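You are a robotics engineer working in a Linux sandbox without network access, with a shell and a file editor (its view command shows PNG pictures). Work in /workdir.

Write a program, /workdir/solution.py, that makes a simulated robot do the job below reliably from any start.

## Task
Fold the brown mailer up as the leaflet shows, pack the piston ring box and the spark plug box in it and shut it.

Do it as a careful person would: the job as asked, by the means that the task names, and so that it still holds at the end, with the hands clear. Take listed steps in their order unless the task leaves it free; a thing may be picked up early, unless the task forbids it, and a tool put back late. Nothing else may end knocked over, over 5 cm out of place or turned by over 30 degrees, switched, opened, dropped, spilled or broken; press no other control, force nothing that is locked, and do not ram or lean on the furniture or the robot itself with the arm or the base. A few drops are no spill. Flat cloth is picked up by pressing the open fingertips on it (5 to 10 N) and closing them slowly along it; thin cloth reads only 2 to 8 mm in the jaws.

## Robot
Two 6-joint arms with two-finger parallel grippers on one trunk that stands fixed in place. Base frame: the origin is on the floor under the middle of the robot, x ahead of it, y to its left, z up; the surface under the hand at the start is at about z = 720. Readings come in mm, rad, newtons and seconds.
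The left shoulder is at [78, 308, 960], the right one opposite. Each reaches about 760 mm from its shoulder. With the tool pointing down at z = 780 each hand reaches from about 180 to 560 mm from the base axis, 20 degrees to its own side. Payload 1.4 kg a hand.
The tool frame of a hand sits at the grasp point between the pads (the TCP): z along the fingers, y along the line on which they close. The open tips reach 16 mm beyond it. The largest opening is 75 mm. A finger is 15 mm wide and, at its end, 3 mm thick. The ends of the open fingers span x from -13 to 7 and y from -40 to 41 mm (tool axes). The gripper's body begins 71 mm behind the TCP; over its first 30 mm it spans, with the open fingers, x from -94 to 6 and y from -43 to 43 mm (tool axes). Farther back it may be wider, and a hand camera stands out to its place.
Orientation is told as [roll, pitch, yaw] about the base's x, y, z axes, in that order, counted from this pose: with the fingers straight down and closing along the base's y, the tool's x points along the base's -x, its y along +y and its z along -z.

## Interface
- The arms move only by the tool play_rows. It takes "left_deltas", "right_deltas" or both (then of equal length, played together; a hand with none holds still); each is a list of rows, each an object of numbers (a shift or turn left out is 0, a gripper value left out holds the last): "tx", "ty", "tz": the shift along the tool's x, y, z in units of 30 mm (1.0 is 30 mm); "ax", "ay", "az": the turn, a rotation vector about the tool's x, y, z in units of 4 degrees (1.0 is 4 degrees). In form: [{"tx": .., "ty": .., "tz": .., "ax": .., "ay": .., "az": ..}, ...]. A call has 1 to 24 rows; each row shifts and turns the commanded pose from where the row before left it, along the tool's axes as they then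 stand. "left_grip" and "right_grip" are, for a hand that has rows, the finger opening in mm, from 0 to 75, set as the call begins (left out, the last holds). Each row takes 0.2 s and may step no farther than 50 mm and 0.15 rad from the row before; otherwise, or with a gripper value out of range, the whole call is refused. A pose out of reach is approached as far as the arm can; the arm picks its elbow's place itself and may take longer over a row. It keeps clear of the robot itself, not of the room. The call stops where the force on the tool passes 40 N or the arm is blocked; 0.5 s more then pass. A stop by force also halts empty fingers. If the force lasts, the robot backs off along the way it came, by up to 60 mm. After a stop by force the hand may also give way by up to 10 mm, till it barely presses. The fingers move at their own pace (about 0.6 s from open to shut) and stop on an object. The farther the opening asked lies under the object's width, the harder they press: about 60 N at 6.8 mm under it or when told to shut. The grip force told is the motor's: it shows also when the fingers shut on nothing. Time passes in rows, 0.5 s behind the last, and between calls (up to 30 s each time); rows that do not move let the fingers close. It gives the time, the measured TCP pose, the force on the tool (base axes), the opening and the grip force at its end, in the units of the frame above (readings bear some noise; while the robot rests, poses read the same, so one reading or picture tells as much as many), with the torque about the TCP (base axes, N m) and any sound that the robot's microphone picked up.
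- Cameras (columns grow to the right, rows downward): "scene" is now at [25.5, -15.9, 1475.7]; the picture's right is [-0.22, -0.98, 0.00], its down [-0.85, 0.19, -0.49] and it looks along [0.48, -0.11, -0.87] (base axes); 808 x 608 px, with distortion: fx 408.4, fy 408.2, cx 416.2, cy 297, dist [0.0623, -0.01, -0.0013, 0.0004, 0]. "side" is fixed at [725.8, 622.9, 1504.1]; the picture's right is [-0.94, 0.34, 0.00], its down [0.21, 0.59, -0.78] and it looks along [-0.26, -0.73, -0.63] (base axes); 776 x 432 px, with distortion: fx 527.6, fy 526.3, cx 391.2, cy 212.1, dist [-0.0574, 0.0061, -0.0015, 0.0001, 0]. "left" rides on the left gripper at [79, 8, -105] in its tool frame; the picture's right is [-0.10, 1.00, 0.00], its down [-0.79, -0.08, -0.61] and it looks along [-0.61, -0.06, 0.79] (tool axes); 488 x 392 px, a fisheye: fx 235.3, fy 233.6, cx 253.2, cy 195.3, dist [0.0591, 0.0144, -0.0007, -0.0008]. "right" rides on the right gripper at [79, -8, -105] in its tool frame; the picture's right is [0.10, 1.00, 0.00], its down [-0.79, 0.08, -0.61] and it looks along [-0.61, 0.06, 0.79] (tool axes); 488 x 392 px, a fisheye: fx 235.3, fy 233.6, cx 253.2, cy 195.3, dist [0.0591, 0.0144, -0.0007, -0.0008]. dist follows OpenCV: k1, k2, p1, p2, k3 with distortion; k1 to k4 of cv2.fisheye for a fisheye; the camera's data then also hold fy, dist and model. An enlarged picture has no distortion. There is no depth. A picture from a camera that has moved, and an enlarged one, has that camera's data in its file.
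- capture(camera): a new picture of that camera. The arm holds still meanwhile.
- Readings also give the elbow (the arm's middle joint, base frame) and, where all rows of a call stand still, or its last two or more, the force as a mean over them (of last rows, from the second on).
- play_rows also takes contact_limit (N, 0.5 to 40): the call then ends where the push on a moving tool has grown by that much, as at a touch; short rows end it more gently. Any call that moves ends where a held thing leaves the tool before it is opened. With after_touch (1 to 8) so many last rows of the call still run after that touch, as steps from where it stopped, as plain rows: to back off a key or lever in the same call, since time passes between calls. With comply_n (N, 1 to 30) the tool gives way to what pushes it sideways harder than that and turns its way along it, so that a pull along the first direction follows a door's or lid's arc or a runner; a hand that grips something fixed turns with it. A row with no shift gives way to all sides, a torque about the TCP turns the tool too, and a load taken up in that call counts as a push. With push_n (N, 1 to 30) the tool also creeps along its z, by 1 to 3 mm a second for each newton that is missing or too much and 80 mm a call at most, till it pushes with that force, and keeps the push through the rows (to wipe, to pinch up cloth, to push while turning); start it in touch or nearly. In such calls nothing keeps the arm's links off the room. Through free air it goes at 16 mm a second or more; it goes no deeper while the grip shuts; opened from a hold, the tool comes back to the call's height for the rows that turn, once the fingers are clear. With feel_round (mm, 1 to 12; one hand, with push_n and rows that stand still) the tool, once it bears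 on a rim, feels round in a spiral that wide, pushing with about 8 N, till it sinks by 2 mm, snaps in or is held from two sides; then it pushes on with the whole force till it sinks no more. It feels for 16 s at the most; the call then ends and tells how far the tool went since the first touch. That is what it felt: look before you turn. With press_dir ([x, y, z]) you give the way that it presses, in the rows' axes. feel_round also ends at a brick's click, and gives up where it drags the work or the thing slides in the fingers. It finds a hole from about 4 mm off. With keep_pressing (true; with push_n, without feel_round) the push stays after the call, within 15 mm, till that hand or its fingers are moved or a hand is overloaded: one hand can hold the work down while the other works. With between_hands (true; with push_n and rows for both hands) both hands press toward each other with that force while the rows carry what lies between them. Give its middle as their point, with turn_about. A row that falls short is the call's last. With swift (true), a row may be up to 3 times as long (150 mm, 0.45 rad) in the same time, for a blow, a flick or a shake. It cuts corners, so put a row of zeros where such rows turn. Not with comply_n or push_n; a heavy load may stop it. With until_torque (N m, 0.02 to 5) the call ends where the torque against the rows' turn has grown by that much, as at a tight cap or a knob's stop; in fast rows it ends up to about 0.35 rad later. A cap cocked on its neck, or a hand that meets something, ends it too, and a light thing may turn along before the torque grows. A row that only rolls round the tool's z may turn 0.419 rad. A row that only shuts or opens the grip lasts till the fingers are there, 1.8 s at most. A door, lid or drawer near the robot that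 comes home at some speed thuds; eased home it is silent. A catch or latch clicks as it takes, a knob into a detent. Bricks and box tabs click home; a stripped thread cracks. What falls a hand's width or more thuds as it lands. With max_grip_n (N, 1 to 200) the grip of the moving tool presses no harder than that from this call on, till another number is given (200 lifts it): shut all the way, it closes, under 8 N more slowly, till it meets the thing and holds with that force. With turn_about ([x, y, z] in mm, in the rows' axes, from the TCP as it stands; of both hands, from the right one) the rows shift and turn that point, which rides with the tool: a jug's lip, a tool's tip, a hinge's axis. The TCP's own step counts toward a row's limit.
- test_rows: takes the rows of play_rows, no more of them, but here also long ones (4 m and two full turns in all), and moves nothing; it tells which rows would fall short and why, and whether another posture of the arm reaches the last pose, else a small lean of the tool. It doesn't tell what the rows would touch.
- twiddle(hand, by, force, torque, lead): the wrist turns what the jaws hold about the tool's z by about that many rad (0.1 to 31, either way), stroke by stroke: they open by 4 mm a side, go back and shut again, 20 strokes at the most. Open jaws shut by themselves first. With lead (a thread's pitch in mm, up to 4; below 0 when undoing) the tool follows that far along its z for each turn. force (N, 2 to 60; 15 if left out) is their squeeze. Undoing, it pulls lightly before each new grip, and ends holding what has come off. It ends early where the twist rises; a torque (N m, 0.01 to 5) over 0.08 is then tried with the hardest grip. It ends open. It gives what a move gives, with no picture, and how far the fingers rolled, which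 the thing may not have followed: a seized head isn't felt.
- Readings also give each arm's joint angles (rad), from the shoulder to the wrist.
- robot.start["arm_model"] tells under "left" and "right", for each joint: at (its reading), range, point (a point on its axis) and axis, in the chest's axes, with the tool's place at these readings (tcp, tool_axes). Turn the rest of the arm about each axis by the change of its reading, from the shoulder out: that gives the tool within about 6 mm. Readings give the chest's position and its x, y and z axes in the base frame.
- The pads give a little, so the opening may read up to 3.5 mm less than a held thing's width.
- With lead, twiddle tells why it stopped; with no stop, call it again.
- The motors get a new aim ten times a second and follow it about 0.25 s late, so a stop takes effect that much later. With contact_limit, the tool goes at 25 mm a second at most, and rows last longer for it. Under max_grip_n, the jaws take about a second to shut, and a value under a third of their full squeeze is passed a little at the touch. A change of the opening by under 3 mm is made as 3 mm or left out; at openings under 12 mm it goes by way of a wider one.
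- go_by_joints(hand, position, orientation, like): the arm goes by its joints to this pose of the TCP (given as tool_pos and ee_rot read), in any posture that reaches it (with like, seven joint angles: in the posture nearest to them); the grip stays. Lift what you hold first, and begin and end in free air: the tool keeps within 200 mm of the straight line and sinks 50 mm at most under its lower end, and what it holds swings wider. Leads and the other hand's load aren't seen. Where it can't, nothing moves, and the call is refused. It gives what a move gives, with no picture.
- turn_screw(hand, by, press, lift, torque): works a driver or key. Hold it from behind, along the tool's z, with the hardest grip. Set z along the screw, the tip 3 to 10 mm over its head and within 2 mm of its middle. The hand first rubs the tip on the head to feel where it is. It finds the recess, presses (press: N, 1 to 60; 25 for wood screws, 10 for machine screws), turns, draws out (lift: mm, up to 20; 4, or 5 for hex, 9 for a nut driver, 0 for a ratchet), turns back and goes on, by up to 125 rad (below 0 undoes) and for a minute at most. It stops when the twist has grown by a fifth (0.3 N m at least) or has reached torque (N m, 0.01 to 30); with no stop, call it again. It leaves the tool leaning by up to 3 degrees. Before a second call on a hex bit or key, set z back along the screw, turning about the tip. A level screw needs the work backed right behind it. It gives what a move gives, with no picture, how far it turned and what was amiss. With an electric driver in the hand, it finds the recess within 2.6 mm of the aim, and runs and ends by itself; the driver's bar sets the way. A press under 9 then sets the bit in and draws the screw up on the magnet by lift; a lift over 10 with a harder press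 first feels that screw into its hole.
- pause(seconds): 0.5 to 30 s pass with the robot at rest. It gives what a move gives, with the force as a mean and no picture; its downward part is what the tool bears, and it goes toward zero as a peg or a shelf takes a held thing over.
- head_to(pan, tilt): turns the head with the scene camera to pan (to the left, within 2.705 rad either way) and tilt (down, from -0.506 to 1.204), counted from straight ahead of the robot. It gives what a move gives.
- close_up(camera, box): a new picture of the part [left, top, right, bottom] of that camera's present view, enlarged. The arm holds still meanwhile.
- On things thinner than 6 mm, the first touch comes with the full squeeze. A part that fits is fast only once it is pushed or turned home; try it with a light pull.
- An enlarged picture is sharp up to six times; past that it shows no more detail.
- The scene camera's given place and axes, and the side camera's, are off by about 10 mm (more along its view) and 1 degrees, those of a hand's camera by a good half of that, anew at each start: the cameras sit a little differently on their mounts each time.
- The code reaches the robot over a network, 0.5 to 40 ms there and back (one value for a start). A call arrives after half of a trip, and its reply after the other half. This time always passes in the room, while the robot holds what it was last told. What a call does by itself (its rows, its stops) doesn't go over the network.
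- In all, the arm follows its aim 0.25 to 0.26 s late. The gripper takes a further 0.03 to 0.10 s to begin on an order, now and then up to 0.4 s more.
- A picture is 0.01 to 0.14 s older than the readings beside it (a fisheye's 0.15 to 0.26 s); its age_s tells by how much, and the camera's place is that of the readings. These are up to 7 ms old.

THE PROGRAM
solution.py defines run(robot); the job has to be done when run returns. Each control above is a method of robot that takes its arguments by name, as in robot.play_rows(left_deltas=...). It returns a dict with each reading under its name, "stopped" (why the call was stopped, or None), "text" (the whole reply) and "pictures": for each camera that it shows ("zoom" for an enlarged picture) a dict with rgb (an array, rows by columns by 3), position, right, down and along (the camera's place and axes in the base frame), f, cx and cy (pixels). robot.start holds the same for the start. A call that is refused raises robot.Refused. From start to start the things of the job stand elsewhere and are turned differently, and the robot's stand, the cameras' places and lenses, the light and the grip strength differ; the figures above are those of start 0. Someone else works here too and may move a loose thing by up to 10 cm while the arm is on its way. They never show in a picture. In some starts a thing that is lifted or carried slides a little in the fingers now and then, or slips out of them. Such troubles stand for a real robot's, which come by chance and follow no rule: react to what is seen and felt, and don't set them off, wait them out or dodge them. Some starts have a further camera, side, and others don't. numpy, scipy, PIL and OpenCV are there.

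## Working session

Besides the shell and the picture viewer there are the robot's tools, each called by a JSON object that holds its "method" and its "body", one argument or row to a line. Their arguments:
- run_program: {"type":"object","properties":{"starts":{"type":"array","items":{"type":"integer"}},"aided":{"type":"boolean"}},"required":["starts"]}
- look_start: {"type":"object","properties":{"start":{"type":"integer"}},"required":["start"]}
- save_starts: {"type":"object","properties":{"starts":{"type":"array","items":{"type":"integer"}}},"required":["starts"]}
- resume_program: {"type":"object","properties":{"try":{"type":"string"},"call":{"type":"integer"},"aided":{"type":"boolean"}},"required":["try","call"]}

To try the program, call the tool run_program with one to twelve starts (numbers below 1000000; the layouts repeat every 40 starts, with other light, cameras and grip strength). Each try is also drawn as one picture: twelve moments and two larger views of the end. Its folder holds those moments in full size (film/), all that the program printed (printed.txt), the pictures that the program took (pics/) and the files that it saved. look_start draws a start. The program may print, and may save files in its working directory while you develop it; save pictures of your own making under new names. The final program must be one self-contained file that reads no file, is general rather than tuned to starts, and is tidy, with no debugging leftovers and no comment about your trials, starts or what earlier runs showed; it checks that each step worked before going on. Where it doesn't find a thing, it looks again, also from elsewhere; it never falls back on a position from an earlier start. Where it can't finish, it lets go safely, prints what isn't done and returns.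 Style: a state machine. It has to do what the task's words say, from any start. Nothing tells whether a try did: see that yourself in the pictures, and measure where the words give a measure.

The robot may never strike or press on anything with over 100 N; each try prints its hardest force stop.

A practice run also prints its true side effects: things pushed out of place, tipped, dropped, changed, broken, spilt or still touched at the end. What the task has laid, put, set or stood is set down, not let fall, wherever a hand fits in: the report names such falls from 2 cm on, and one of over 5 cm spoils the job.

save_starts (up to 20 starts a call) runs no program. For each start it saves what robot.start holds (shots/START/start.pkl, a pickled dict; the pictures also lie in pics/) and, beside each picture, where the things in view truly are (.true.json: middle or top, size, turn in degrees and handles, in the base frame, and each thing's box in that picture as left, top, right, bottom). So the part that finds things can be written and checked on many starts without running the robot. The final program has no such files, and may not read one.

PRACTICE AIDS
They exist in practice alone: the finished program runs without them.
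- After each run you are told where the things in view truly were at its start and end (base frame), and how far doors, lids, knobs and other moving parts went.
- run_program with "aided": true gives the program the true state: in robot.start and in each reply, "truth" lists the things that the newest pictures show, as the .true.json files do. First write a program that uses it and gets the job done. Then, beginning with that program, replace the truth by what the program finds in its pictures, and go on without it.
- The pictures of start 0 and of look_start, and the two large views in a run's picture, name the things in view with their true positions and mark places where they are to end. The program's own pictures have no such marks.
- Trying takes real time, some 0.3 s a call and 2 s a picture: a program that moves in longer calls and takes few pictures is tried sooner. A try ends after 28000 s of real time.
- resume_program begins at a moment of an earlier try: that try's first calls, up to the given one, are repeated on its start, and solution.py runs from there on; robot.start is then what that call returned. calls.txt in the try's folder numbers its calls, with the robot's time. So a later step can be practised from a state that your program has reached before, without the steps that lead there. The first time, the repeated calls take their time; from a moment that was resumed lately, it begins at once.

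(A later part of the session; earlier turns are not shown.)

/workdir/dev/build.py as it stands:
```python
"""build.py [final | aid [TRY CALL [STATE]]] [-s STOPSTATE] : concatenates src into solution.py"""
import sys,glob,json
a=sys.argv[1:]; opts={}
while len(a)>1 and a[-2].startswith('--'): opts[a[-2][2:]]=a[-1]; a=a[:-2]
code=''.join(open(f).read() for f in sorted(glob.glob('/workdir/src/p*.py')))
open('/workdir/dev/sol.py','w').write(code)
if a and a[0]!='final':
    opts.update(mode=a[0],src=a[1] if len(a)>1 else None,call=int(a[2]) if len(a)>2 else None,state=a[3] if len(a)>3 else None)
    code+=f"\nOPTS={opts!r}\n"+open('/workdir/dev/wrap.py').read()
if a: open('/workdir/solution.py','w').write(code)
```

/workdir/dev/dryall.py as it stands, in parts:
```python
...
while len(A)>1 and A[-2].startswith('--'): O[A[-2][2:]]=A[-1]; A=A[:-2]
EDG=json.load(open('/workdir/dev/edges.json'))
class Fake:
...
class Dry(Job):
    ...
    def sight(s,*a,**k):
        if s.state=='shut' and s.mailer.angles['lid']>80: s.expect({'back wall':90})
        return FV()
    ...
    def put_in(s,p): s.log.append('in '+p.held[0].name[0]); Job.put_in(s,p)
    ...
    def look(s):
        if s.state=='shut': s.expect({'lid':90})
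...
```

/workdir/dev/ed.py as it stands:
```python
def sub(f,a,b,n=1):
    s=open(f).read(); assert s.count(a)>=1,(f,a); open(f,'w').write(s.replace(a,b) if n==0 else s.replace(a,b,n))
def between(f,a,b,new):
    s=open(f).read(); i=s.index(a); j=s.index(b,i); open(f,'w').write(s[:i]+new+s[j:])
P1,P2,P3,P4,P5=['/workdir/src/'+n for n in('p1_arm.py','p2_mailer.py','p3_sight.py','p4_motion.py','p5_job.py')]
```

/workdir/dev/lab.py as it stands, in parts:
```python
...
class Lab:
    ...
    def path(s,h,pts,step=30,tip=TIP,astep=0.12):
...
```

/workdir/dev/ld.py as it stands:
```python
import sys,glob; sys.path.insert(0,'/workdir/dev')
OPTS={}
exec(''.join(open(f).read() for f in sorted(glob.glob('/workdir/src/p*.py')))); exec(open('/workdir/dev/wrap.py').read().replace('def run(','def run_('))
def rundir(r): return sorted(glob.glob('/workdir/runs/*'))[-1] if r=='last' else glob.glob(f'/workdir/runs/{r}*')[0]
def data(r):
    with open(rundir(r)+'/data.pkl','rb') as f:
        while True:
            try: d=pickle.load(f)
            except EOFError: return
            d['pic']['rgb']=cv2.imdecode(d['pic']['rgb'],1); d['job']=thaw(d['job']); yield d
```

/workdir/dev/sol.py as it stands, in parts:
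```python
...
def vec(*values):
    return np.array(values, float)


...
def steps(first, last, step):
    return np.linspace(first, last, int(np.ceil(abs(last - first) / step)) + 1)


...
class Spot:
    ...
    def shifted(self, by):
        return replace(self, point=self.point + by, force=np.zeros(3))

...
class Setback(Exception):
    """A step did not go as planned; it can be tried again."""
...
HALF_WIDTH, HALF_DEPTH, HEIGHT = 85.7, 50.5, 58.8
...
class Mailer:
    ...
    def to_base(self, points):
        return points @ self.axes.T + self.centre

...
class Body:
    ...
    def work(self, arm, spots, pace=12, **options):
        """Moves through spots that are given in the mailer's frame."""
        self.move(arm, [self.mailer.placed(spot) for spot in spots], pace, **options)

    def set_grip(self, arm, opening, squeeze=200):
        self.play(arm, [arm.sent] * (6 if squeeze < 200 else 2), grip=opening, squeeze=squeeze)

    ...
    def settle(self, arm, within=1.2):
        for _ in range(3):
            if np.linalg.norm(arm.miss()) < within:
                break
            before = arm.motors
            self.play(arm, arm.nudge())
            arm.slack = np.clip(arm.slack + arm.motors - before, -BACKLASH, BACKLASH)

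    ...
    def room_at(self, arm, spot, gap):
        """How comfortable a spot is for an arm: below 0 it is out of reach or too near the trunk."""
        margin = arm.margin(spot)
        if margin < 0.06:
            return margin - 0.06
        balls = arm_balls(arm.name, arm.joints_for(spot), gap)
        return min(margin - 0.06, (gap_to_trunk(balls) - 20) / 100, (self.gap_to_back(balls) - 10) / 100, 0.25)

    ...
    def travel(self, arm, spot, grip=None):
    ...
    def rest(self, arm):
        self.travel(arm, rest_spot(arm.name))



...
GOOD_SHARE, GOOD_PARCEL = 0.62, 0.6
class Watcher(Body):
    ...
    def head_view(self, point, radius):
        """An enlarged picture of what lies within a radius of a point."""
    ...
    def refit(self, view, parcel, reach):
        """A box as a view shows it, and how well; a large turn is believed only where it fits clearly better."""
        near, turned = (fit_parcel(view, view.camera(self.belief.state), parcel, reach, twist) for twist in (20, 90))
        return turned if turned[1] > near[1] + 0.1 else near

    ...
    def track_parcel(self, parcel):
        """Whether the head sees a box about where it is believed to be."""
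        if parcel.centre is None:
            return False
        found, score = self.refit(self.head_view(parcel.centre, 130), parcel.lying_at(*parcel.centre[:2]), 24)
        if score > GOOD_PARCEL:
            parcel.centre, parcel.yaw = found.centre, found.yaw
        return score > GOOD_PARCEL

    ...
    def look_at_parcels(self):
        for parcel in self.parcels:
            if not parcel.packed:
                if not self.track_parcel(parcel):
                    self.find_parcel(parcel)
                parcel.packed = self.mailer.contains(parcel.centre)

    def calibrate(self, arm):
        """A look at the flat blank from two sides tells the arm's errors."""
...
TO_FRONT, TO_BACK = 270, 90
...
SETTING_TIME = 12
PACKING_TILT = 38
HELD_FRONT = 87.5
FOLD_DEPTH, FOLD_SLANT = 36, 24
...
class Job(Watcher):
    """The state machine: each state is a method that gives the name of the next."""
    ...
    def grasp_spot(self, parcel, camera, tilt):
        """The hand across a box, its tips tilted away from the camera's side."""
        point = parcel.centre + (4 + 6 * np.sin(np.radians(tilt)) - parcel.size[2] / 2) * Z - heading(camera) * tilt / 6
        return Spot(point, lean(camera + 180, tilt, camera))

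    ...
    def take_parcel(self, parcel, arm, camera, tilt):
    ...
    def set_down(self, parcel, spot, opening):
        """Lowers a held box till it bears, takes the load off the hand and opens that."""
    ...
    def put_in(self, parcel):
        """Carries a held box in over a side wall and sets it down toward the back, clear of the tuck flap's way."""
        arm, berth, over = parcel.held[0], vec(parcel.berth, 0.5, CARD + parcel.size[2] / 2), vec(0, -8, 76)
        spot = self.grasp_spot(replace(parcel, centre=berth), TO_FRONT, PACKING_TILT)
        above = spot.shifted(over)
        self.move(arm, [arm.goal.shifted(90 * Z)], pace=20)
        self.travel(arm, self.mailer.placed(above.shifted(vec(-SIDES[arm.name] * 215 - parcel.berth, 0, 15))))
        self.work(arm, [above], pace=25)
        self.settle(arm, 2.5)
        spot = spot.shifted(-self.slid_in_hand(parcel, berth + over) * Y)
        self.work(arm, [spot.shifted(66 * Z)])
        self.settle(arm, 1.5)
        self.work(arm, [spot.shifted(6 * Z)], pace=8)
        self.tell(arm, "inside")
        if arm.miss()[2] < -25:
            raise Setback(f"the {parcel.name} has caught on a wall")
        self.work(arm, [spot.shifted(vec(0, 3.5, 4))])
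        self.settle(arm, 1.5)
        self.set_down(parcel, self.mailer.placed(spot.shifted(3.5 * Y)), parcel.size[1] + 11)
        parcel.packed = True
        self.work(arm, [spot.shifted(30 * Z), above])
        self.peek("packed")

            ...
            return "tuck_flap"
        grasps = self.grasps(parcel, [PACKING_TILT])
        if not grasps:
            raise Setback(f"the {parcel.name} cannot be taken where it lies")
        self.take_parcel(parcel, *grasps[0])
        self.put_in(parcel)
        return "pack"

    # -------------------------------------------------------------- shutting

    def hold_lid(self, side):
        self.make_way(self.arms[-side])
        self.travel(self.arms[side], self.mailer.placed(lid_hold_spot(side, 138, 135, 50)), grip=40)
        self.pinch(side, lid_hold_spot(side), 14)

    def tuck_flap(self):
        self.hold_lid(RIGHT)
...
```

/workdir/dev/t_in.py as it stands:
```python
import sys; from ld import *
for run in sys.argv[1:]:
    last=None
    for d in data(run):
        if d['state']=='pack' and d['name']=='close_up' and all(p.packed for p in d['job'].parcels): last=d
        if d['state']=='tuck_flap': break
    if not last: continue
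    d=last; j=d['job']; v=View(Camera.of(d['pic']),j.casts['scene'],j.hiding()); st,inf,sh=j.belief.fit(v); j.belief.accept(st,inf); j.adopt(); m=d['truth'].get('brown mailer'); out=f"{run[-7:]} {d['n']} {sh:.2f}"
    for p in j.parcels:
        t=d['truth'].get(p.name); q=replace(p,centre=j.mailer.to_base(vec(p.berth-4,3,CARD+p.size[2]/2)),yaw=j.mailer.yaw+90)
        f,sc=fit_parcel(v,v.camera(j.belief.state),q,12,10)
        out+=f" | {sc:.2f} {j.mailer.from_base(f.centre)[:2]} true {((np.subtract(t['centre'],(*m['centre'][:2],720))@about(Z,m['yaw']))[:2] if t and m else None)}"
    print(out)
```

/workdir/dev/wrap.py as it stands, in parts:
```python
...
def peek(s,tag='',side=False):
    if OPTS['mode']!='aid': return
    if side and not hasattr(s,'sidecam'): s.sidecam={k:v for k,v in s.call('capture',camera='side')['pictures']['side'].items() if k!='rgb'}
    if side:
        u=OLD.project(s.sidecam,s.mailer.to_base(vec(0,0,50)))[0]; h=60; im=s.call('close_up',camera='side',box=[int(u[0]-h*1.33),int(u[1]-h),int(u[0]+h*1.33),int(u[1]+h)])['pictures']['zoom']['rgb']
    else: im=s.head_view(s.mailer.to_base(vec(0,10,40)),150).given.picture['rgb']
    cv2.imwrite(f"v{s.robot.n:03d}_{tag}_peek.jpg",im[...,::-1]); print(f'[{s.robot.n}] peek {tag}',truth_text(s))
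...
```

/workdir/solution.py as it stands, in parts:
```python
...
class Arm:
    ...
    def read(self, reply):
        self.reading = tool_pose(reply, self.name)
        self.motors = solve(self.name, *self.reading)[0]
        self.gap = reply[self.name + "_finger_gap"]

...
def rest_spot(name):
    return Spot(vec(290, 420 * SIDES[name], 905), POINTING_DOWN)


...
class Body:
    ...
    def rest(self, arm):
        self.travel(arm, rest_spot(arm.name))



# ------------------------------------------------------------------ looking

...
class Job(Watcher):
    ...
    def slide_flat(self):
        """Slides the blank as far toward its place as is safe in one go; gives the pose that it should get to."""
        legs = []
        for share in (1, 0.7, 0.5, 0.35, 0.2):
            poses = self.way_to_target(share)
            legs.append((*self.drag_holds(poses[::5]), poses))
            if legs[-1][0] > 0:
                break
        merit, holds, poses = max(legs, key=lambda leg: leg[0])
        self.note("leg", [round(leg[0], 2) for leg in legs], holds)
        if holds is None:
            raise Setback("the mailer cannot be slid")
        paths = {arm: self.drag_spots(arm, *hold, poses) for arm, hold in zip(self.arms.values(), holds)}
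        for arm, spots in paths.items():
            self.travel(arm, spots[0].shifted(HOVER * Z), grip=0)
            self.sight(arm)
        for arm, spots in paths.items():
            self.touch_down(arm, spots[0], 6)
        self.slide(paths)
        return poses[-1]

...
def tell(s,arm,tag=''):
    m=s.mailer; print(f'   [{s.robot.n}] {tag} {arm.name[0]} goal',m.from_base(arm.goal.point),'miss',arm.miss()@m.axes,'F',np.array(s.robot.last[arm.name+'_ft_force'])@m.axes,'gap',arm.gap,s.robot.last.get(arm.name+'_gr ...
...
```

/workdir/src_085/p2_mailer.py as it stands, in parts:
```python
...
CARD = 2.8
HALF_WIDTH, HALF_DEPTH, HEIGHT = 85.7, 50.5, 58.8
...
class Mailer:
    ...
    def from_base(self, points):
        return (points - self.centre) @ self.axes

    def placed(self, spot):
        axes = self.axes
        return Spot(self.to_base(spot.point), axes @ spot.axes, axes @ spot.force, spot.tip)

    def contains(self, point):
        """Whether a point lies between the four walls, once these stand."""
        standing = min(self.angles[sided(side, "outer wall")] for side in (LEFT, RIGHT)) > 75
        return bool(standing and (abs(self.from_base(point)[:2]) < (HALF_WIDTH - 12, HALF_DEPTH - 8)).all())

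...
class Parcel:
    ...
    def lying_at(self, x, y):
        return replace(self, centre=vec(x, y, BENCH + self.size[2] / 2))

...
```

```bash
cd /workdir; cat > /tmp/e3.py <<'EOF'
import sys; sys.path.insert(0,'/workdir/dev')
from ed import *
between(P5,'''        self.work(arm, [spot.shifted(vec(0, 3.5, 4))])''','    # -------------------------------------------------------------- shutting','''        self.work(arm, [spot.shifted(vec(0, 8, 4))])
        self.settle(arm, 1.5)
        self.set_down(parcel, self.mailer.placed(spot.shifted(11 * Y)), parcel.size[1] + 11)
        self.work(arm, [spot.shifted(vec(0, 11, 30)), above])
        self.peek("packed")

    def push_back(self, parcel):
        """Slides a packed box on toward the back wall."""
        spot = self.grasp_spot(replace(parcel, centre=self.mailer.from_base(parcel.centre)), TO_FRONT, PACKING_TILT)
        above, opening = spot.shifted(76 * Z), parcel.size[1] + 11
        arm = max(self.arms.values(), key=lambda arm: self.room_at(arm, self.mailer.placed(above), opening))
        self.travel(arm, self.mailer.placed(above), grip=opening)
        self.sight(arm)
        for height in (26, 3):
            self.work(arm, [spot.shifted(height * Z)], pace=8)
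            self.settle(arm, 1.5)
        self.set_grip(arm, 0, squeeze=14)
        self.work(arm, [spot.shifted(vec(0, 16, 3))], pace=4)
        self.set_grip(arm, opening)
        self.work(arm, [spot.shifted(vec(0, 16, 30)), above])
        self.rest(arm)
        self.look()
        self.track_parcel(parcel)

    def pack(self):
        for arm in self.arms.values():
            self.rest(arm)
        self.look()
        self.look_at_parcels()
        parcel = next((parcel for parcel in self.parcels if not parcel.packed), None)
        if parcel is None:
            return "clear_front"
        grasps = self.grasps(parcel, [PACKING_TILT])
        if not grasps:
            raise Setback(f"the {parcel.name} cannot be taken where it lies")
        self.take_parcel(parcel, *grasps[0])
        self.put_in(parcel)
        return "pack"

    def clear_front(self):
        """The tuck flap needs a gap between the front wall and the boxes."""
        for parcel in 2 * self.parcels:
            self.note("front gap", round(HALF_DEPTH + self.mailer.from_base(parcel.centre)[1] - parcel.size[0] / 2, 1))
            if HALF_DEPTH + self.mailer.from_base(parcel.centre)[1] - parcel.size[0] / 2 < TUCK_ROOM:
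                self.push_back(parcel)
        return "tuck_flap"

''')
sub(P5,'PACKING_TILT = 38\n','PACKING_TILT, TUCK_ROOM = 38, 7\n')
sub(P4,'''        found, score = self.refit(self.head_view(parcel.centre, 130), parcel.lying_at(*parcel.centre[:2]), 24)
''','''        lying = parcel.lying_at(*parcel.centre[:2])
        lying.centre += CARD * self.mailer.contains(parcel.centre) * Z
        found, score = self.refit(self.head_view(parcel.centre, 130), lying, 24)
''')
EOF
python3 /tmp/e3.py; grep -n "^HALF_DEPTH\|^CARD\|HALF_DEPTH.*=" src/p2_mailer.py | head; grep "^==" runs/085_start28/trace.txt | grep "pack\|tuck" | cut -c1-30; cd dev;  sed -i "s/f,sc=fit_parcel(v,v.camera(j.belief.state),q,12,10)/f,sc=j.refit(v,replace(q,centre=q.centre+j.mailer.axes@vec(4,8,0)),24)/" t_in.py; OMP_NUM_THREADS=1 python3 t_in.py $(ls ../runs | grep '^08[15]') 2>&1 | tail -24
```

```text
3:CARD = 2.8
4:HALF_WIDTH, HALF_DEPTH, HEIGHT = 85.7, 50.5, 58.8
== [369] pack 23:07:51 t=688 c
== [403] pack 23:08:37 t=731 c
== [435] pack 23:09:28 t=780 c
== [465] pack 23:10:12 t=819 c
== [469] tuck_flap 23:10:19 t=
start10 568 0.80 | 1.18 [-21.5   6.9] true [-20.4   7.9] | 1.06 [30.9  2. ] true [31.   1.6]
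start12 530 0.79 | 0.67 [-24.5  13.8] true [-23.6  -6.7] | 1.31 [32.3  3.7] true [31.8  4.2]
start13 485 0.78 | 1.03 [-24.7   0.5] true [-24.9   1.9] | 1.03 [25.7 17.9] true [26.   0.1]
start19 500 0.76 | 0.96 [-23.4   3.8] true [-24.1   5.6] | 0.98 [30.5  3.4] true [29.9  4.5]
start21 408 0.68 | 1.06 [-22.4   8.5] true [-23.2   8.6] | 1.40 [29.5  4.9] true [28.9  4.5]
start22 555 0.74 | 0.93 [-22.9   0.2] true [-24.2   0.9] | 0.72 [32.9 10.1] true [30.5  6.7]
start29 469 0.78 | 0.86 [-21.9   5.8] true [-22.3   6.6] | 1.06 [29.8 19. ] true [28.6  4.5]
_start4 468 0.79 | 0.75 [-21.9   2.5] true [-22.5   3.7] | 1.07 [31.   3.4] true [29.7  4.1]
_start5 450 0.41 | 0.70 [-26.4   5.8] true [-26.9   3.5] | 1.18 [28.7 10.5] true [27.   1.5]
_start8 409 0.80 | 0.92 [-31.    7.5] true [-31.2   8.5] | 1.07 [30.5  1.7] true [30.   2.5]
start11 408 0.78 | 0.87 [-23.8   2.2] true [-23.2   3.8] | 1.36 [28.4  1.3] true [28.   1.5]
start15 416 0.81 | 0.82 [-22.9   2.2] true [-23.5   3.6] | 1.29 [32.3  3.9] true [31.8  3.3]
start16 445 0.81 | 0.78 [-26.6  -1.6] true [-26.2   0.7] | 0.98 [30.1  2.5] true [29.8  3.6]
start17 459 0.79 | 0.95 [-21.5   4.3] true [-21.1   5.6] | 1.11 [30.7  3.4] true [30.9  3.5]
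start18 422 0.53 | 1.03 [-24.6   2.8] true [-25.2   2.7] | 1.12 [27.5 22.8] true [26.   1.4]
start23 420 0.80 | 0.99 [-15.9   4.8] true [-22.   2.] | 1.12 [29.4  3.6] true [29.  5.]
start24 427 0.60 | 0.84 [-24.8   3.5] true [-25.2   3.7] | 0.94 [25.9  2.1] true [25.1 -0.7]
start25 419 0.82 | 0.80 [-27.7   5.4] true [-28.9   7. ] | 1.06 [29.1 18.5] true [28.1  0.9]
start26 497 0.77 | 1.04 [-26.4  13.7] true [-26.4   6.6] | 0.97 [27.5  0.4] true [27.   1.4]
start28 469 0.81 | 0.75 [-25.7   0.6] true [-26.3   2.7] | 0.96 [24.6 -4.5] true [25.4 -3.8]
start52 447 0.76 | 1.02 [-19.8  -0.5] true [-20.   1.] | 1.10 [33.5  2.5] true [33.  2.]
start62 429 0.54 | 1.09 [-22.9   5.1] true [-23.3   4.8] | 0.95 [29.3  4.4] true [29.   0.5]
```

```bash
cd /workdir; sed -n '/^class Mailer/,/def contains/p' src/p2_mailer.py; cd dev; sed -i "s/^    for p in j.parcels:/    w=j.mailer.to_base(np.array(list(product(steps(-80,80,8),[-HALF_DEPTH],steps(20,HEIGHT,8))))); v.balls=np.vstack([v.balls,np.c_[w,np.full(len(w),7)]])\n    for p in j.parcels:/" t_in.py; OMP_NUM_THREADS=1 python3 t_in.py $(ls ../runs | grep '^08[15]') 2>&1 | tail -24
```

```text
class Mailer:
    centre: np.ndarray
    yaw: float
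    angles: dict = field(default_factory=lambda: dict.fromkeys(NAMES[1:], 0.0))

    @property
    def axes(self):
        return about(Z, self.yaw)

    def to_base(self, points):
        return points @ self.axes.T + self.centre

    def from_base(self, points):
        return (points - self.centre) @ self.axes

    def placed(self, spot):
        axes = self.axes
        return Spot(self.to_base(spot.point), axes @ spot.axes, axes @ spot.force, spot.tip)

    def contains(self, point):
start10 568 0.80 | 0.96 [-21.4   6. ] true [-20.4   7.9] | 1.05 [30.9  2. ] true [31.   1.6]
start12 530 0.79 | 0.74 [-23.4  -9. ] true [-23.6  -6.7] | 1.29 [32.3  3.7] true [31.8  4.2]
start13 485 0.78 | 0.92 [-24.7   0.5] true [-24.9   1.9] | 1.04 [26.1 -0.9] true [26.   0.1]
start19 500 0.76 | 0.84 [-23.4   3.8] true [-24.1   5.6] | 0.97 [30.5  3.4] true [29.9  4.5]
start21 408 0.68 | 0.90 [-22.4   8.2] true [-23.2   8.6] | 1.36 [29.5  4.9] true [28.9  4.5]
start22 555 0.74 | 0.84 [-22.9   0.2] true [-24.2   0.9] | 0.70 [33.2 10.1] true [30.5  6.7]
start29 469 0.78 | 0.69 [-21.7   4.8] true [-22.3   6.6] | 1.05 [29.5  3.7] true [28.6  4.5]
_start4 468 0.79 | 0.65 [-22.2   2.2] true [-22.5   3.7] | 1.06 [31.   3.4] true [29.7  4.1]
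_start5 450 0.41 | 0.46 [-27.6  17. ] true [-26.9   3.5] | 1.16 [28.7 10.5] true [27.   1.5]
_start8 409 0.80 | 0.73 [-31.   7.] true [-31.2   8.5] | 1.06 [30.5  1.7] true [30.   2.5]
start11 408 0.78 | 0.75 [-23.8   1.9] true [-23.2   3.8] | 1.34 [28.4  1.3] true [28.   1.5]
start15 416 0.81 | 0.71 [-22.9   1.9] true [-23.5   3.6] | 1.27 [32.3  3.9] true [31.8  3.3]
start16 445 0.81 | 0.70 [-26.6  -1.6] true [-26.2   0.7] | 0.97 [30.1  2.5] true [29.8  3.6]
start17 459 0.79 | 0.82 [-21.5   3.9] true [-21.1   5.6] | 1.09 [30.7  3.4] true [30.9  3.5]
start18 422 0.53 | 0.92 [-24.6   2.8] true [-25.2   2.7] | 1.05 [27.6  2.3] true [26.   1.4]
start23 420 0.80 | 0.78 [-21.8  -0.5] true [-22.   2.] | 1.11 [29.4  3.6] true [29.  5.]
start24 427 0.60 | 0.76 [-24.8   3.5] true [-25.2   3.7] | 0.93 [25.8  4.9] true [25.1 -0.7]
start25 419 0.82 | 0.65 [-29.6   5.2] true [-28.9   7. ] | 1.00 [28.9  4. ] true [28.1  0.9]
start26 497 0.77 | 0.95 [-26.6   5.1] true [-26.4   6.6] | 0.95 [27.5  0.4] true [27.   1.4]
start28 469 0.81 | 0.65 [-26.7   0.5] true [-26.3   2.7] | 0.95 [24.6 -4.5] true [25.4 -3.8]
start52 447 0.76 | 0.91 [-19.8  -0.5] true [-20.   1.] | 1.08 [33.5  2.5] true [33.  2.]
start62 429 0.54 | 0.94 [-22.8   4.2] true [-23.3   4.8] | 0.93 [29.3  4.4] true [29.   0.5]
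```

```bash
cd /workdir; cat > /tmp/e4.py <<'EOF'
import sys; sys.path.insert(0,'/workdir/dev')
from ed import *
between(P4,'''        lying = parcel.lying_at(*parcel.centre[:2])''','''        if score > GOOD_PARCEL:
            parcel.centre, parcel.yaw = found.centre, found.yaw
        return score''','''        view, lying = self.head_view(parcel.centre, 130), parcel.lying_at(*parcel.centre[:2])
        if self.mailer.contains(parcel.centre):
            lying.centre += CARD * Z
            view.balls = np.vstack([view.balls, self.mailer.front_balls()])
        found, score = self.refit(view, lying, 24)
''')
sub(P2,'''    def contains(self, point):''','''    def front_balls(self):
        """Balls that fill the upright front wall."""
        points = self.to_base(np.array(list(product(steps(-80, 80, 8), [-HALF_DEPTH], steps(20, HEIGHT, 8)))))
        return np.c_[points, np.full(len(points), 7)]

    def room_before(self, parcel):
        """How far behind the inside of the front wall a packed box begins."""
        return HALF_DEPTH - CARD / 2 + self.from_base(parcel.centre)[1] - parcel.size[0] / 2

    def contains(self, point):''')
between(P5,'''        for parcel in 2 * self.parcels:''','''        return "tuck_flap"

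    # ---''','''        for parcel in self.parcels:
            self.note("front gap", round(self.mailer.room_before(parcel), 1))
            if self.mailer.room_before(parcel) < 2 * CARD:
                self.push_back(parcel)
            if self.mailer.room_before(parcel) < CARD:
                raise Setback(f"the {parcel.name} leaves no room for the tuck flap")
''')
sub(P5,'PACKING_TILT, TUCK_ROOM = 38, 7\n','PACKING_TILT = 38\n')
EOF
python3 /tmp/e4.py; cat > dev/exp.py <<'EOF'
def exp(s):
    for p in s.parcels: p.packed=False
    s.parcels[0].centre=s.mailer.to_base(vec(-24,3,8)); return 'pack'
Job.exp=exp
EOF
python3 dev/build.py aid 085_start28 465 exp --patience 1
```

```text
(no output)
```

{"method": "resume_program", "body": {
  "try": "085_start28",
  "call": 465,
  "aided": true
}}

```text
start 28: the program ran to its end; ended at 1084 s after 122 calls; force stops 0; side effects: none; picture: runs/086_start28/film.png
truly, at the start (base frame, mm): brown mailer middle [313.0, -75.0, 721.0], turned -116.0 degrees; piston ring box middle [549.0, 23.0, 728.0], turned -179.0 degrees; brown mailer inside top [317.0, -77.0, 723.0], turned -116.0 degrees; spark plug box middle [427.0, 169.0, 730.0], turned -50.0 degrees; brown mailer back wall middle [385.0, -110.0, 721.0], turned to -0.0 degrees (shut 90.0, open 0.0); brown mailer right back ear middle [338.0, -203.0, 721.0], turned to 0.0 degrees (shut 90.0, open 0.0); brown mailer lid middle [456.0, -144.0, 721.0], turned to -0.0 degrees (shut 90.0, open 0.0); brown mailer right lid wing middle [414.0, -231.0, 721.0], turned to 0.0 degrees (shut 90.0, open 0.0); brown mailer left inner wall middle [392.0, 87.0, 721.0], turned to -0.0 degrees (shut 90.0, open 0.0); brown mailer right outer wall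 middle [263.0, -179.0, 721.0], turned to -0.0 degrees (shut 90.0, open 0.0); brown mailer left wall top middle [378.0, 58.0, 721.0], turned to -0.0 degrees (shut 90.0, open 0.0); brown mailer left back ear middle [429.0, -16.0, 721.0], turned to 0.0 degrees (shut 90.0, open 0.0); brown mailer right wall top middle [248.0, -209.0, 721.0], turned to -0.0 degrees (shut 90.0, open 0.0); brown mailer left front ear middle [288.0, 53.0, 721.0], turned to -0.0 degrees (shut 90.0, open 0.0); brown mailer left lid wing middle [498.0, -58.0, 721.0], turned to 0.0 degrees (shut 90.0, open 0.0); brown mailer tuck flap middle [523.0, -177.0, 721.0], turned to -0.0 degrees (shut 90.0, open 0.0)
truly, at the end (base frame, mm): brown mailer middle [428.0, 32.0, 721.0], turned -96.0 degrees; piston ring box middle [434.0, 60.0, 731.0], turned 174.0 degrees; brown mailer inside top [432.0, 31.0, 723.0], turned -96.0 degrees; spark plug box middle [430.0, 7.0, 733.0], turned -7.0 degrees; wire brush middle [262.0, -474.0, 740.0], turned -60.0 degrees; lapping stick middle [350.0, -370.0, 729.0], turned -127.0 degrees; piston middle [417.0, -530.0, 743.0], turned -105.0 degrees; spark plug middle [107.0, -498.0, 728.0], turned -85.0 degrees; steel rinsing cup middle [361.0, -658.0, 758.0], turned -135.0 degrees; head nut middle [193.0, -653.0, 729.0], turned -135.0 degrees; copper washer middle [223.0, -682.0, 725.0], turned -135.0 degrees; head nut middle [175.0, -676.0, 729.0], turned -118.0 degrees; copper washer middle [206.0, -706.0, 725.0], turned -135.0 degrees; brown mailer left wall top middle [436.0, 114.0, 781.0], turned to 80.9 degrees (shut 90.0, open 0.0); brown mailer left front ear middle [408.0, 117.0, 750.0], turned to 89.4 degrees (shut 90.0, open 0.0); steel nut dish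 middle [177.0, -700.0, 732.0], turned -130.0 degrees
truly, parts that move: brown mailer back wall turns from 90 (shut) to 0 (open) degrees: -0 at the start, -0 to 146.8 on the way, 91.2 at the end; brown mailer right back ear turns from 90 (shut) to 0 (open) degrees: 0 at the start, -24.7 to 148.3 on the way, 89.4 at the end; brown mailer lid turns from 90 (shut) to 0 (open) degrees: -0 at the start, -3.7 to 91.5 on the way, 91.5 at the end; brown mailer right lid wing turns from 90 (shut) to 0 (open) degrees: 0 at the start, 0 to 148 on the way, 89 at the end; brown mailer left inner wall turns from 90 (shut) to 0 (open) degrees: -0 at the start, -0.1 to 111 on the way, 98.3 at the end; brown mailer right outer wall turns from 90 (shut) to 0 (open) degrees: -0 at the start, -0 to 90.4 on the way, 89.6 at the end; brown mailer left wall top turns from 90 (shut) to 0 (open) degrees: -0 at the start, -0.1 to 99.3 on the way, 80.9 at the end; brown mailer left back ear turns from 90 (shut) to 0 (open) degrees: 0 at the start, -25.8 to 155 on the way, 89.5 at the end
F=89 B=90 tf=74 lt=81 rfe=89 rbe=89 ro=90 rt=81 ri=98 rw=3
== [514] first_wing 01:38:58 t=905 cpu=9
   [521] pushed l goal [-38.8  27.2 113.6] miss [1.1 1.4 0.9] F [-1.6 -0.9  1.1] gap 0.0 36.5
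[522] peek pushed box 416,28,1 -95 t0 | pisto [-29.5   4.4  11. ] 0 | spark [23.6  6.1 13. ] -1 | tf=74 lw=148
[525] LOOK 0.77 box 417,28,1 -95 t0 | pisto [-29.5   4.4  11. ] 0 | spark [23.6  6.1 13. ] -1 | B=90 tf=74 lo=90 lt=81 lw=88 rfe=89 rbe=89 ro=90 rt=81 ri=98
   [529] pushed l goal [-38.8  28.6 113.9] miss [-1.6  1.1 -3.6] F [-0.3 -0.6  0.4] gap 0.0 36.2
[530] peek pushed box 417,29,1 -96 t0 | pisto [-29.6   3.9  11. ] 1 | spark [24.4  6.6 13. ] -1 | B=90 tf=74 lw=151
[533] LOOK 0.77 box 418,29,1 -96 t0 | pisto [-29.5   2.9  11. ] 1 | spark [23.6  5.5 13. ] -1 | B=90 tf=74 lo=90 lt=81 lw=91 rfe=89 rbe=89 ro=90 rt=81 ri=98
== [533] second_wing 01:40:56 t=965 cpu=13
   [543] hold l goal [-39.3 -50.9  44. ] miss [-0.4 -1.  -0.5] F [2.9 1.6 9.1] gap 2.5 52.2
[545] LOOK 0.75 box 419,30,2 -95 t2 | pisto [-30.4   3.4  13. ] 0 | spark [23.6  5.1 15. ] -1 | F=90[87] B=90 lw=91
   [550] pushed r goal [ 38.9  30.7 113.4] miss [-2.8  1.   1. ] F [ 1.1 -1.   1.2] gap 0.0 36.1
[551] peek pushed box 419,31,1 -95 t0 | pisto [-29.4   3.4  11. ] 0 | spark [23.6  5.1 13. ] -1 | F=88 lid=-4 tf=74 rw=148
[554] LOOK 0.71 box 419,31,1 -95 t1 | pisto [-29.4   3.4  12. ] 1 | spark [23.6  5.1 14. ] -1 | F=88[86] B=89 lw=91 rw=88
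[560] LOOK 0.80 box 417,32,0 -95 t0 | pisto [-29.5   4.4  11. ] 1 | spark [24.6  6.2 13. ] -1 | lw=91 rw=88
== [560] shut 01:42:45 t=1029 cpu=18
[568] peek vee box 416,32,0 -95 t0 | pisto [-29.4   3.4  11. ] 1 | spark [24.6  5.2 13. ] -1 | F=89 B=91 lid=19 tf=126 lw=91 rw=88
[574] peek 72 box 429,31,0 -96 t0 | pisto [-29.5   2.9  11. ] 0 | spark [24.7  4.6 13. ] -1 | F=90 lid=80 tf=105 lw=91 rw=89
[583] LOOK 0.59 box 428,32,0 -96 t0 | pisto [-28.5   3.   11. ] 0 | spark [24.7  4.6 13. ] -1 | F=89[87] lid=92 tf=88 lfe=89 lbe=90 lo=90 lt=81 li=98 lw=91 rfe=89 ro=90 rt=81
[583] LOOK 0.79 box 428,32,0 -96 t0 | pisto [-28.5   3.   11. ] 0 | spark [24.7  4.6 13. ] -1 | F=89 lid=92 tf=88 lfe=89 lbe=90 lo=90 lt=81 li=98 lw=91 rfe=89 ro=90 rt=81
   [584] shut {'front wall': np.float64(88.0), 'back wall': np.float64(93.2), 'lid': np.float64(87.8), 'tuck flap': np.float64(87.3)}
[587] peek end box 428,32,0 -96 t0 | pisto [-28.5   3.   11. ] 0 | spark [24.7  4.6 13. ] -1 | lfe=89 lo=90 lt=81 li=98 lw=91
The mailer is folded, packed and shut.
END 587 done 01:43:50 cpu=22
```

```bash
cd /workdir; : > dev/exp.py; python3 - <<'EOF'
import sys; sys.path.insert(0,'/workdir/dev')
from ed import *
sub('/workdir/dev/build.py',"if a and a[0]!='final':","if a and a[0]=='final': code=''.join(l for l in code.splitlines(True) if not l.strip().startswith(('self.tell(','self.peek(','self.note(')))\nif a and a[0]!='final':")
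sub(P5,"merit, holds, poses = max(legs","_, holds, poses = max(legs")
sub(P4,"self.travel(arm, rest_spot(arm.name))\n\n\n\n","self.travel(arm, rest_spot(arm.name))\n\n\n")
EOF
python3 dev/build.py final; grep -n "tell(\|peek(\|note(\|truth\|OPTS\|open(" solution.py; python3 -m pyflakes solution.py 2>&1 | head; python3 - <<'EOF'
import ast,re,collections
src=open('/workdir/solution.py').read(); t=ast.parse(src)
words=collections.Counter(re.findall(r'[A-Za-z_]\w*',re.sub(r'""".*?"""|#.*','',src,flags=re.S*0)))
names=[]
for n in ast.walk(t):
    if isinstance(n,(ast.FunctionDef,ast.ClassDef)): names.append(n.name)
    if isinstance(n,(ast.Import,ast.ImportFrom)): names+=[a.asname or a.name for a in n.names]
    if isinstance(n,ast.Name) and isinstance(n.ctx,ast.Store): names.append(n.id)
    if isinstance(n,ast.Attribute) and isinstance(n.ctx,ast.Store): names.append(n.attr)
print('unused',sorted({n for n in names if words[n]<2}))
for f in ast.walk(t):
    if isinstance(f,ast.FunctionDef):
        st={n.id for n in ast.walk(f) if isinstance(n,ast.Name) and isinstance(n.ctx,ast.Store)}|{a.arg for a in f.args.args}; ld={n.id for n in ast.walk(f) if isinstance(n,ast.Name) and isinstance(n.ctx,ast.Load)}
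        if st-ld-{'_','self','cls'}: print(f.name,st-ld-{'_','self'})
print(len(src.split('\n')),max(map(len,src.split('\n'))),sum(len(l)>130 for l in src.split('\n')))
EOF
cd dev; OMP_NUM_THREADS=1 python3 dryall.py 3 7 2>&1 | grep -v "^    " | cut -c1-200
```

```text
python3.13: No module named pyflakes
unused ['INNER_WALL', 'LID_HALF_WIDTH', 'LID_LENGTH', 'OUTER_WALL', 'TO_BACK', 'TUCK_LENGTH', 'WALL_TOP', 'WING_LENGTH']
2255 136 8
Still running in the background as job /tmp/bash_jobs.1000/71524183932d (pid 17516).
```

```bash
kill -- -$(cat /tmp/bash_jobs.1000/71524183932d/pid) 2>&1; cd /workdir; ls; wc -l src/*; cat dev/dryall.py; ls dev
```

```text
dev
pics
runs
shots
solution.py
src
src_081
src_085
src_ctx11
src_ctx12
src_ctx13_start
src_ctx14_start
src_ctx15_start
start0
view
   310 src/p1_arm.py
   199 src/p2_mailer.py
   461 src/p3_sight.py
   392 src/p4_motion.py
   912 src/p5_job.py
  2274 total
"""dryall.py STARTS [--from STATE] [--stop STATE] [--target x,y] [-v]: whole job against a perfect robot with true places"""
import sys; from lay import *
A=sys.argv[1:]; V='-v' in A; A=[a for a in A if a!='-v']; O={}
while len(A)>1 and A[-2].startswith('--'): O[A[-2][2:]]=A[-1]; A=A[:-2]
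EDG=json.load(open('/workdir/dev/edges.json'))
class Fake:
    Refused=ZeroDivisionError
    def __init__(s,start): s.start=start; s.n=0; s.rows=0; s.worst={}
    def bind(s,job): s.job=job; s.gaps={a.name:a.gap for a in job.arms.values()}; s.pose={a.name:a.sent for a in job.arms.values()}
    def reply(s):
        r={'stopped':None,'text':'click'}
        for a in s.job.arms.values():
            q=a.wanted-a.bending(a.wanted,a.load); p,R=links(a.name,q)[:2]
            r.update({a.name+'_tool_pos':p,a.name+'_ee_rot':Rotation.from_matrix(R@POINTING_DOWN).as_euler('xyz'),a.name+'_finger_gap':s.gaps[a.name]})
        return r
    def go_by_joints(s,hand,position,orientation,like): s.pose[hand]=vec(*position),Rotation.from_euler('xyz',orientation).as_matrix()@POINTING_DOWN; return s.reply()
    def play_rows(s,**kw):
        s.n+=1; job=s.job
        for a in job.arms.values():
            if a.name+'_grip' in kw:
                s.gaps[a.name]=g=kw[a.name+'_grip']
                for p in job.parcels:
                    if g==0 and kw['max_grip_n']==14 and np.linalg.norm(p.centre-a.goal.point)<30: s.gaps[a.name]=abs(a.goal.axes[:,1]@about(Z,p.yaw))@p.size; s.cam=(p,p.yaw-bearing(a.goal.axes[:,1]))
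                if g==0 and kw['max_grip_n']==40: s.gaps[a.name]=2.5
            if a.name+'_deltas' not in kw: continue
            p,R=s.pose[a.name]; mg=tr=og=bk=999; o=job.other(a); ob=arm_balls(o.name,solve(o.name,*s.pose[o.name])[0],s.gaps[o.name]); both=o.name+'_deltas' in kw
            for d in kw[a.name+'_deltas']:
                s.rows+=1; g=lambda k:d.get(k,0); p=p+R@vec(g('tx'),g('ty'),g('tz'))*30; R=R@turn(np.radians(vec(g('ax'),g('ay'),g('az'))*4))
                q,m=solve(a.name,p,R); b=arm_balls(a.name,q,s.gaps[a.name]); mg=min(mg,m); tr=min(tr,gap_to_trunk(b)); og=min(og,999 if both else gap_between(b,ob)); bk=min(bk,job.gap_to_back(b))
            s.pose[a.name]=p,R; b=arm_balls(a.name,a.wanted,s.gaps[a.name]); z=(b[18:,2]-b[18:,3]).min()-720; mg=min(mg,a.margin(a.goal))
            fr=sys._getframe(); names=[]
            while fr: names.append(fr.f_code.co_name); fr=fr.f_back
            who=next(n for n in names if n not in('play_rows','call','play_together','play','move','work','settle','set_grip','drive'))
            for k,v,lim in(('reach',mg*100,int(O.get('lim',6))),('trunk',tr,8),('arms',og,10),('back',bk,0),('z',z,4)):
                if v<lim:
                    key=(job.state,k,a.name[0],who); s.worst[key]=min(s.worst.get(key,999),round(v))
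            if V: print(f"  [{s.n}] {job.state} {who} {a.name[0]} n{len(kw[a.name+'_deltas'])} reach {mg:.2f} trunk {tr:.0f} other {og:.0f} z {z:.0f}",job.mailer.from_base(a.goal.point))
        return s.reply()
    def __getattr__(s,k):
        if k=='cam': raise AttributeError
        return lambda **kw: s.reply()
class FV:
    balls=None
    def camera(s,*a): return None
import ld; G=ld.Job.run.__globals__; G['fit_parcel']=lambda v,c,p,*r:(p,1.)
class Dry(Job):
    def __init__(s,robot,n):
        Body.__init__(s,robot); s.belief=Belief(); s.n=n; T=layout(n); s.log=[]
        s.parcels=[Parcel(k,vec(*z),g,b,vec(*T[k]['centre']),T[k]['yaw']) for k,z,g,b in(('piston ring box',(66,55,16),True,-19),('spark plug box',(85,24,20),False,34))]
        s.state,s.stage='find',STAGES[0]; s.setbacks=Counter(); s.target=s.pinning=None; m=T['brown mailer']; s.belief.state[PLACE]=*m['centre'][:2],m['yaw']; s.adopt()
    def survey(s):
        for a in s.arms.values(): s.go_by_joints(a,rest_spot(a.name))
        for a in s.arms.values(): s.calibrate(a)
        a,o=EDG[str(s.n)]; s.edge=heading(a),o
    def find(s):
        r=Job.find(s)
        if 'target' in O: x,y,*a=eval(O['target']); s.target=Mailer(vec(x,y,720),a[0] if a else -90)
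        return r
    def sight(s,*a,**k):
        if s.state=='shut' and s.mailer.angles['lid']>80: s.expect({'back wall':90})
        return FV()
    def slide_flat(s):
        c=s.mailer; p=Job.slide_flat(s); s.log.append(f'leg{np.linalg.norm(p.centre-c.centre):.0f}/{p.yaw-c.yaw:.0f}'); return p
    def push(s,side,hinge,stroke,aim,goal,e): Job.push(s,side,hinge,stroke,aim,goal,e); s.expect({hinge:80 if 'tuck' in hinge else goal}); 'back ear' in hinge and s.expect({'front wall':70}); hinge=='back wall' and aim>130 and s.expect({'left back ear':-15,'right back ear':-15})
    def carry(s,p,pl,*a): s.log.append(f"{p.name[0]}{p.held[0].name[0]}>{pl.point[0]:.0f},{pl.point[1]:.0f}"); Job.carry(s,p,pl,*a)
    def shove_nearer(s,p): c=p.centre.copy(); Job.shove_nearer(s,p); s.log.append(p.name[0]+f'SHOVE{(p.centre-c)[:2].round()}')
    def put_in(s,p): s.log.append('in '+p.held[0].name[0]); Job.put_in(s,p)
    def tuck_in(s,side): s.log.append(f'shut {side}'); Job.tuck_in(s,side)
    def look(s):
        if s.state=='shut': s.expect({'lid':90})
for k in('peek','look_at_parcels','tell','note','find_mailer','sight_parcel'): setattr(Dry,k,lambda *a,**k:None)
for n in map(int,A):
    r=Fake(pickle.load(open(f'/workdir/shots/{n}/start.pkl','rb'))); job=Dry(r,n); r.bind(job); t=time.time(); err=''
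    try:
        while job.state not in('done',O.get('stop')): job.state=job.step()
    except Setback as e: err=f'SETBACK {job.state}: {e}'
    print(n,f"e{EDG[str(n)][1]:.0f}",job.target and job.target.centre[:2].round(),' '.join(job.log),f'| {r.n}c {r.rows}r {time.time()-t:.0f}s',err)
    if r.worst: print('     ','; '.join(f"{k[0]}/{k[3]} {k[2]} {k[1]} {v}" for k,v in r.worst.items()))
__pycache__
addstate.py
base.py
build.py
cal.py
cal2.py
cal3.py
chk.py
drift.py
dry.py
dry2.py
dryall.py
ed.py
edges.json
exp.py
fing.py
geo.py
kin.py
lab.py
lay.py
ld.py
lg.sh
mkedges.py
model.py
mont.py
mount.py
o_ear.py
o_ear2.py
opt.py
poses.py
rect.py
see.py
selfcol.pkl
selfcol.py
selfcol0.pkl
selffit.py
seq.py
sol.py
stiff.py
t1.py
t_arms.py
t_be.py
t_boxes.py
t_far.py
t_fw.py
t_in.py
t_inhand.py
t_lp.py
t_parcel.py
t_rbe.py
t_rw.py
t_shovel.py
t_shut.py
t_yaw.py
tops.py
tr.sh
vis.py
wrap.py
```

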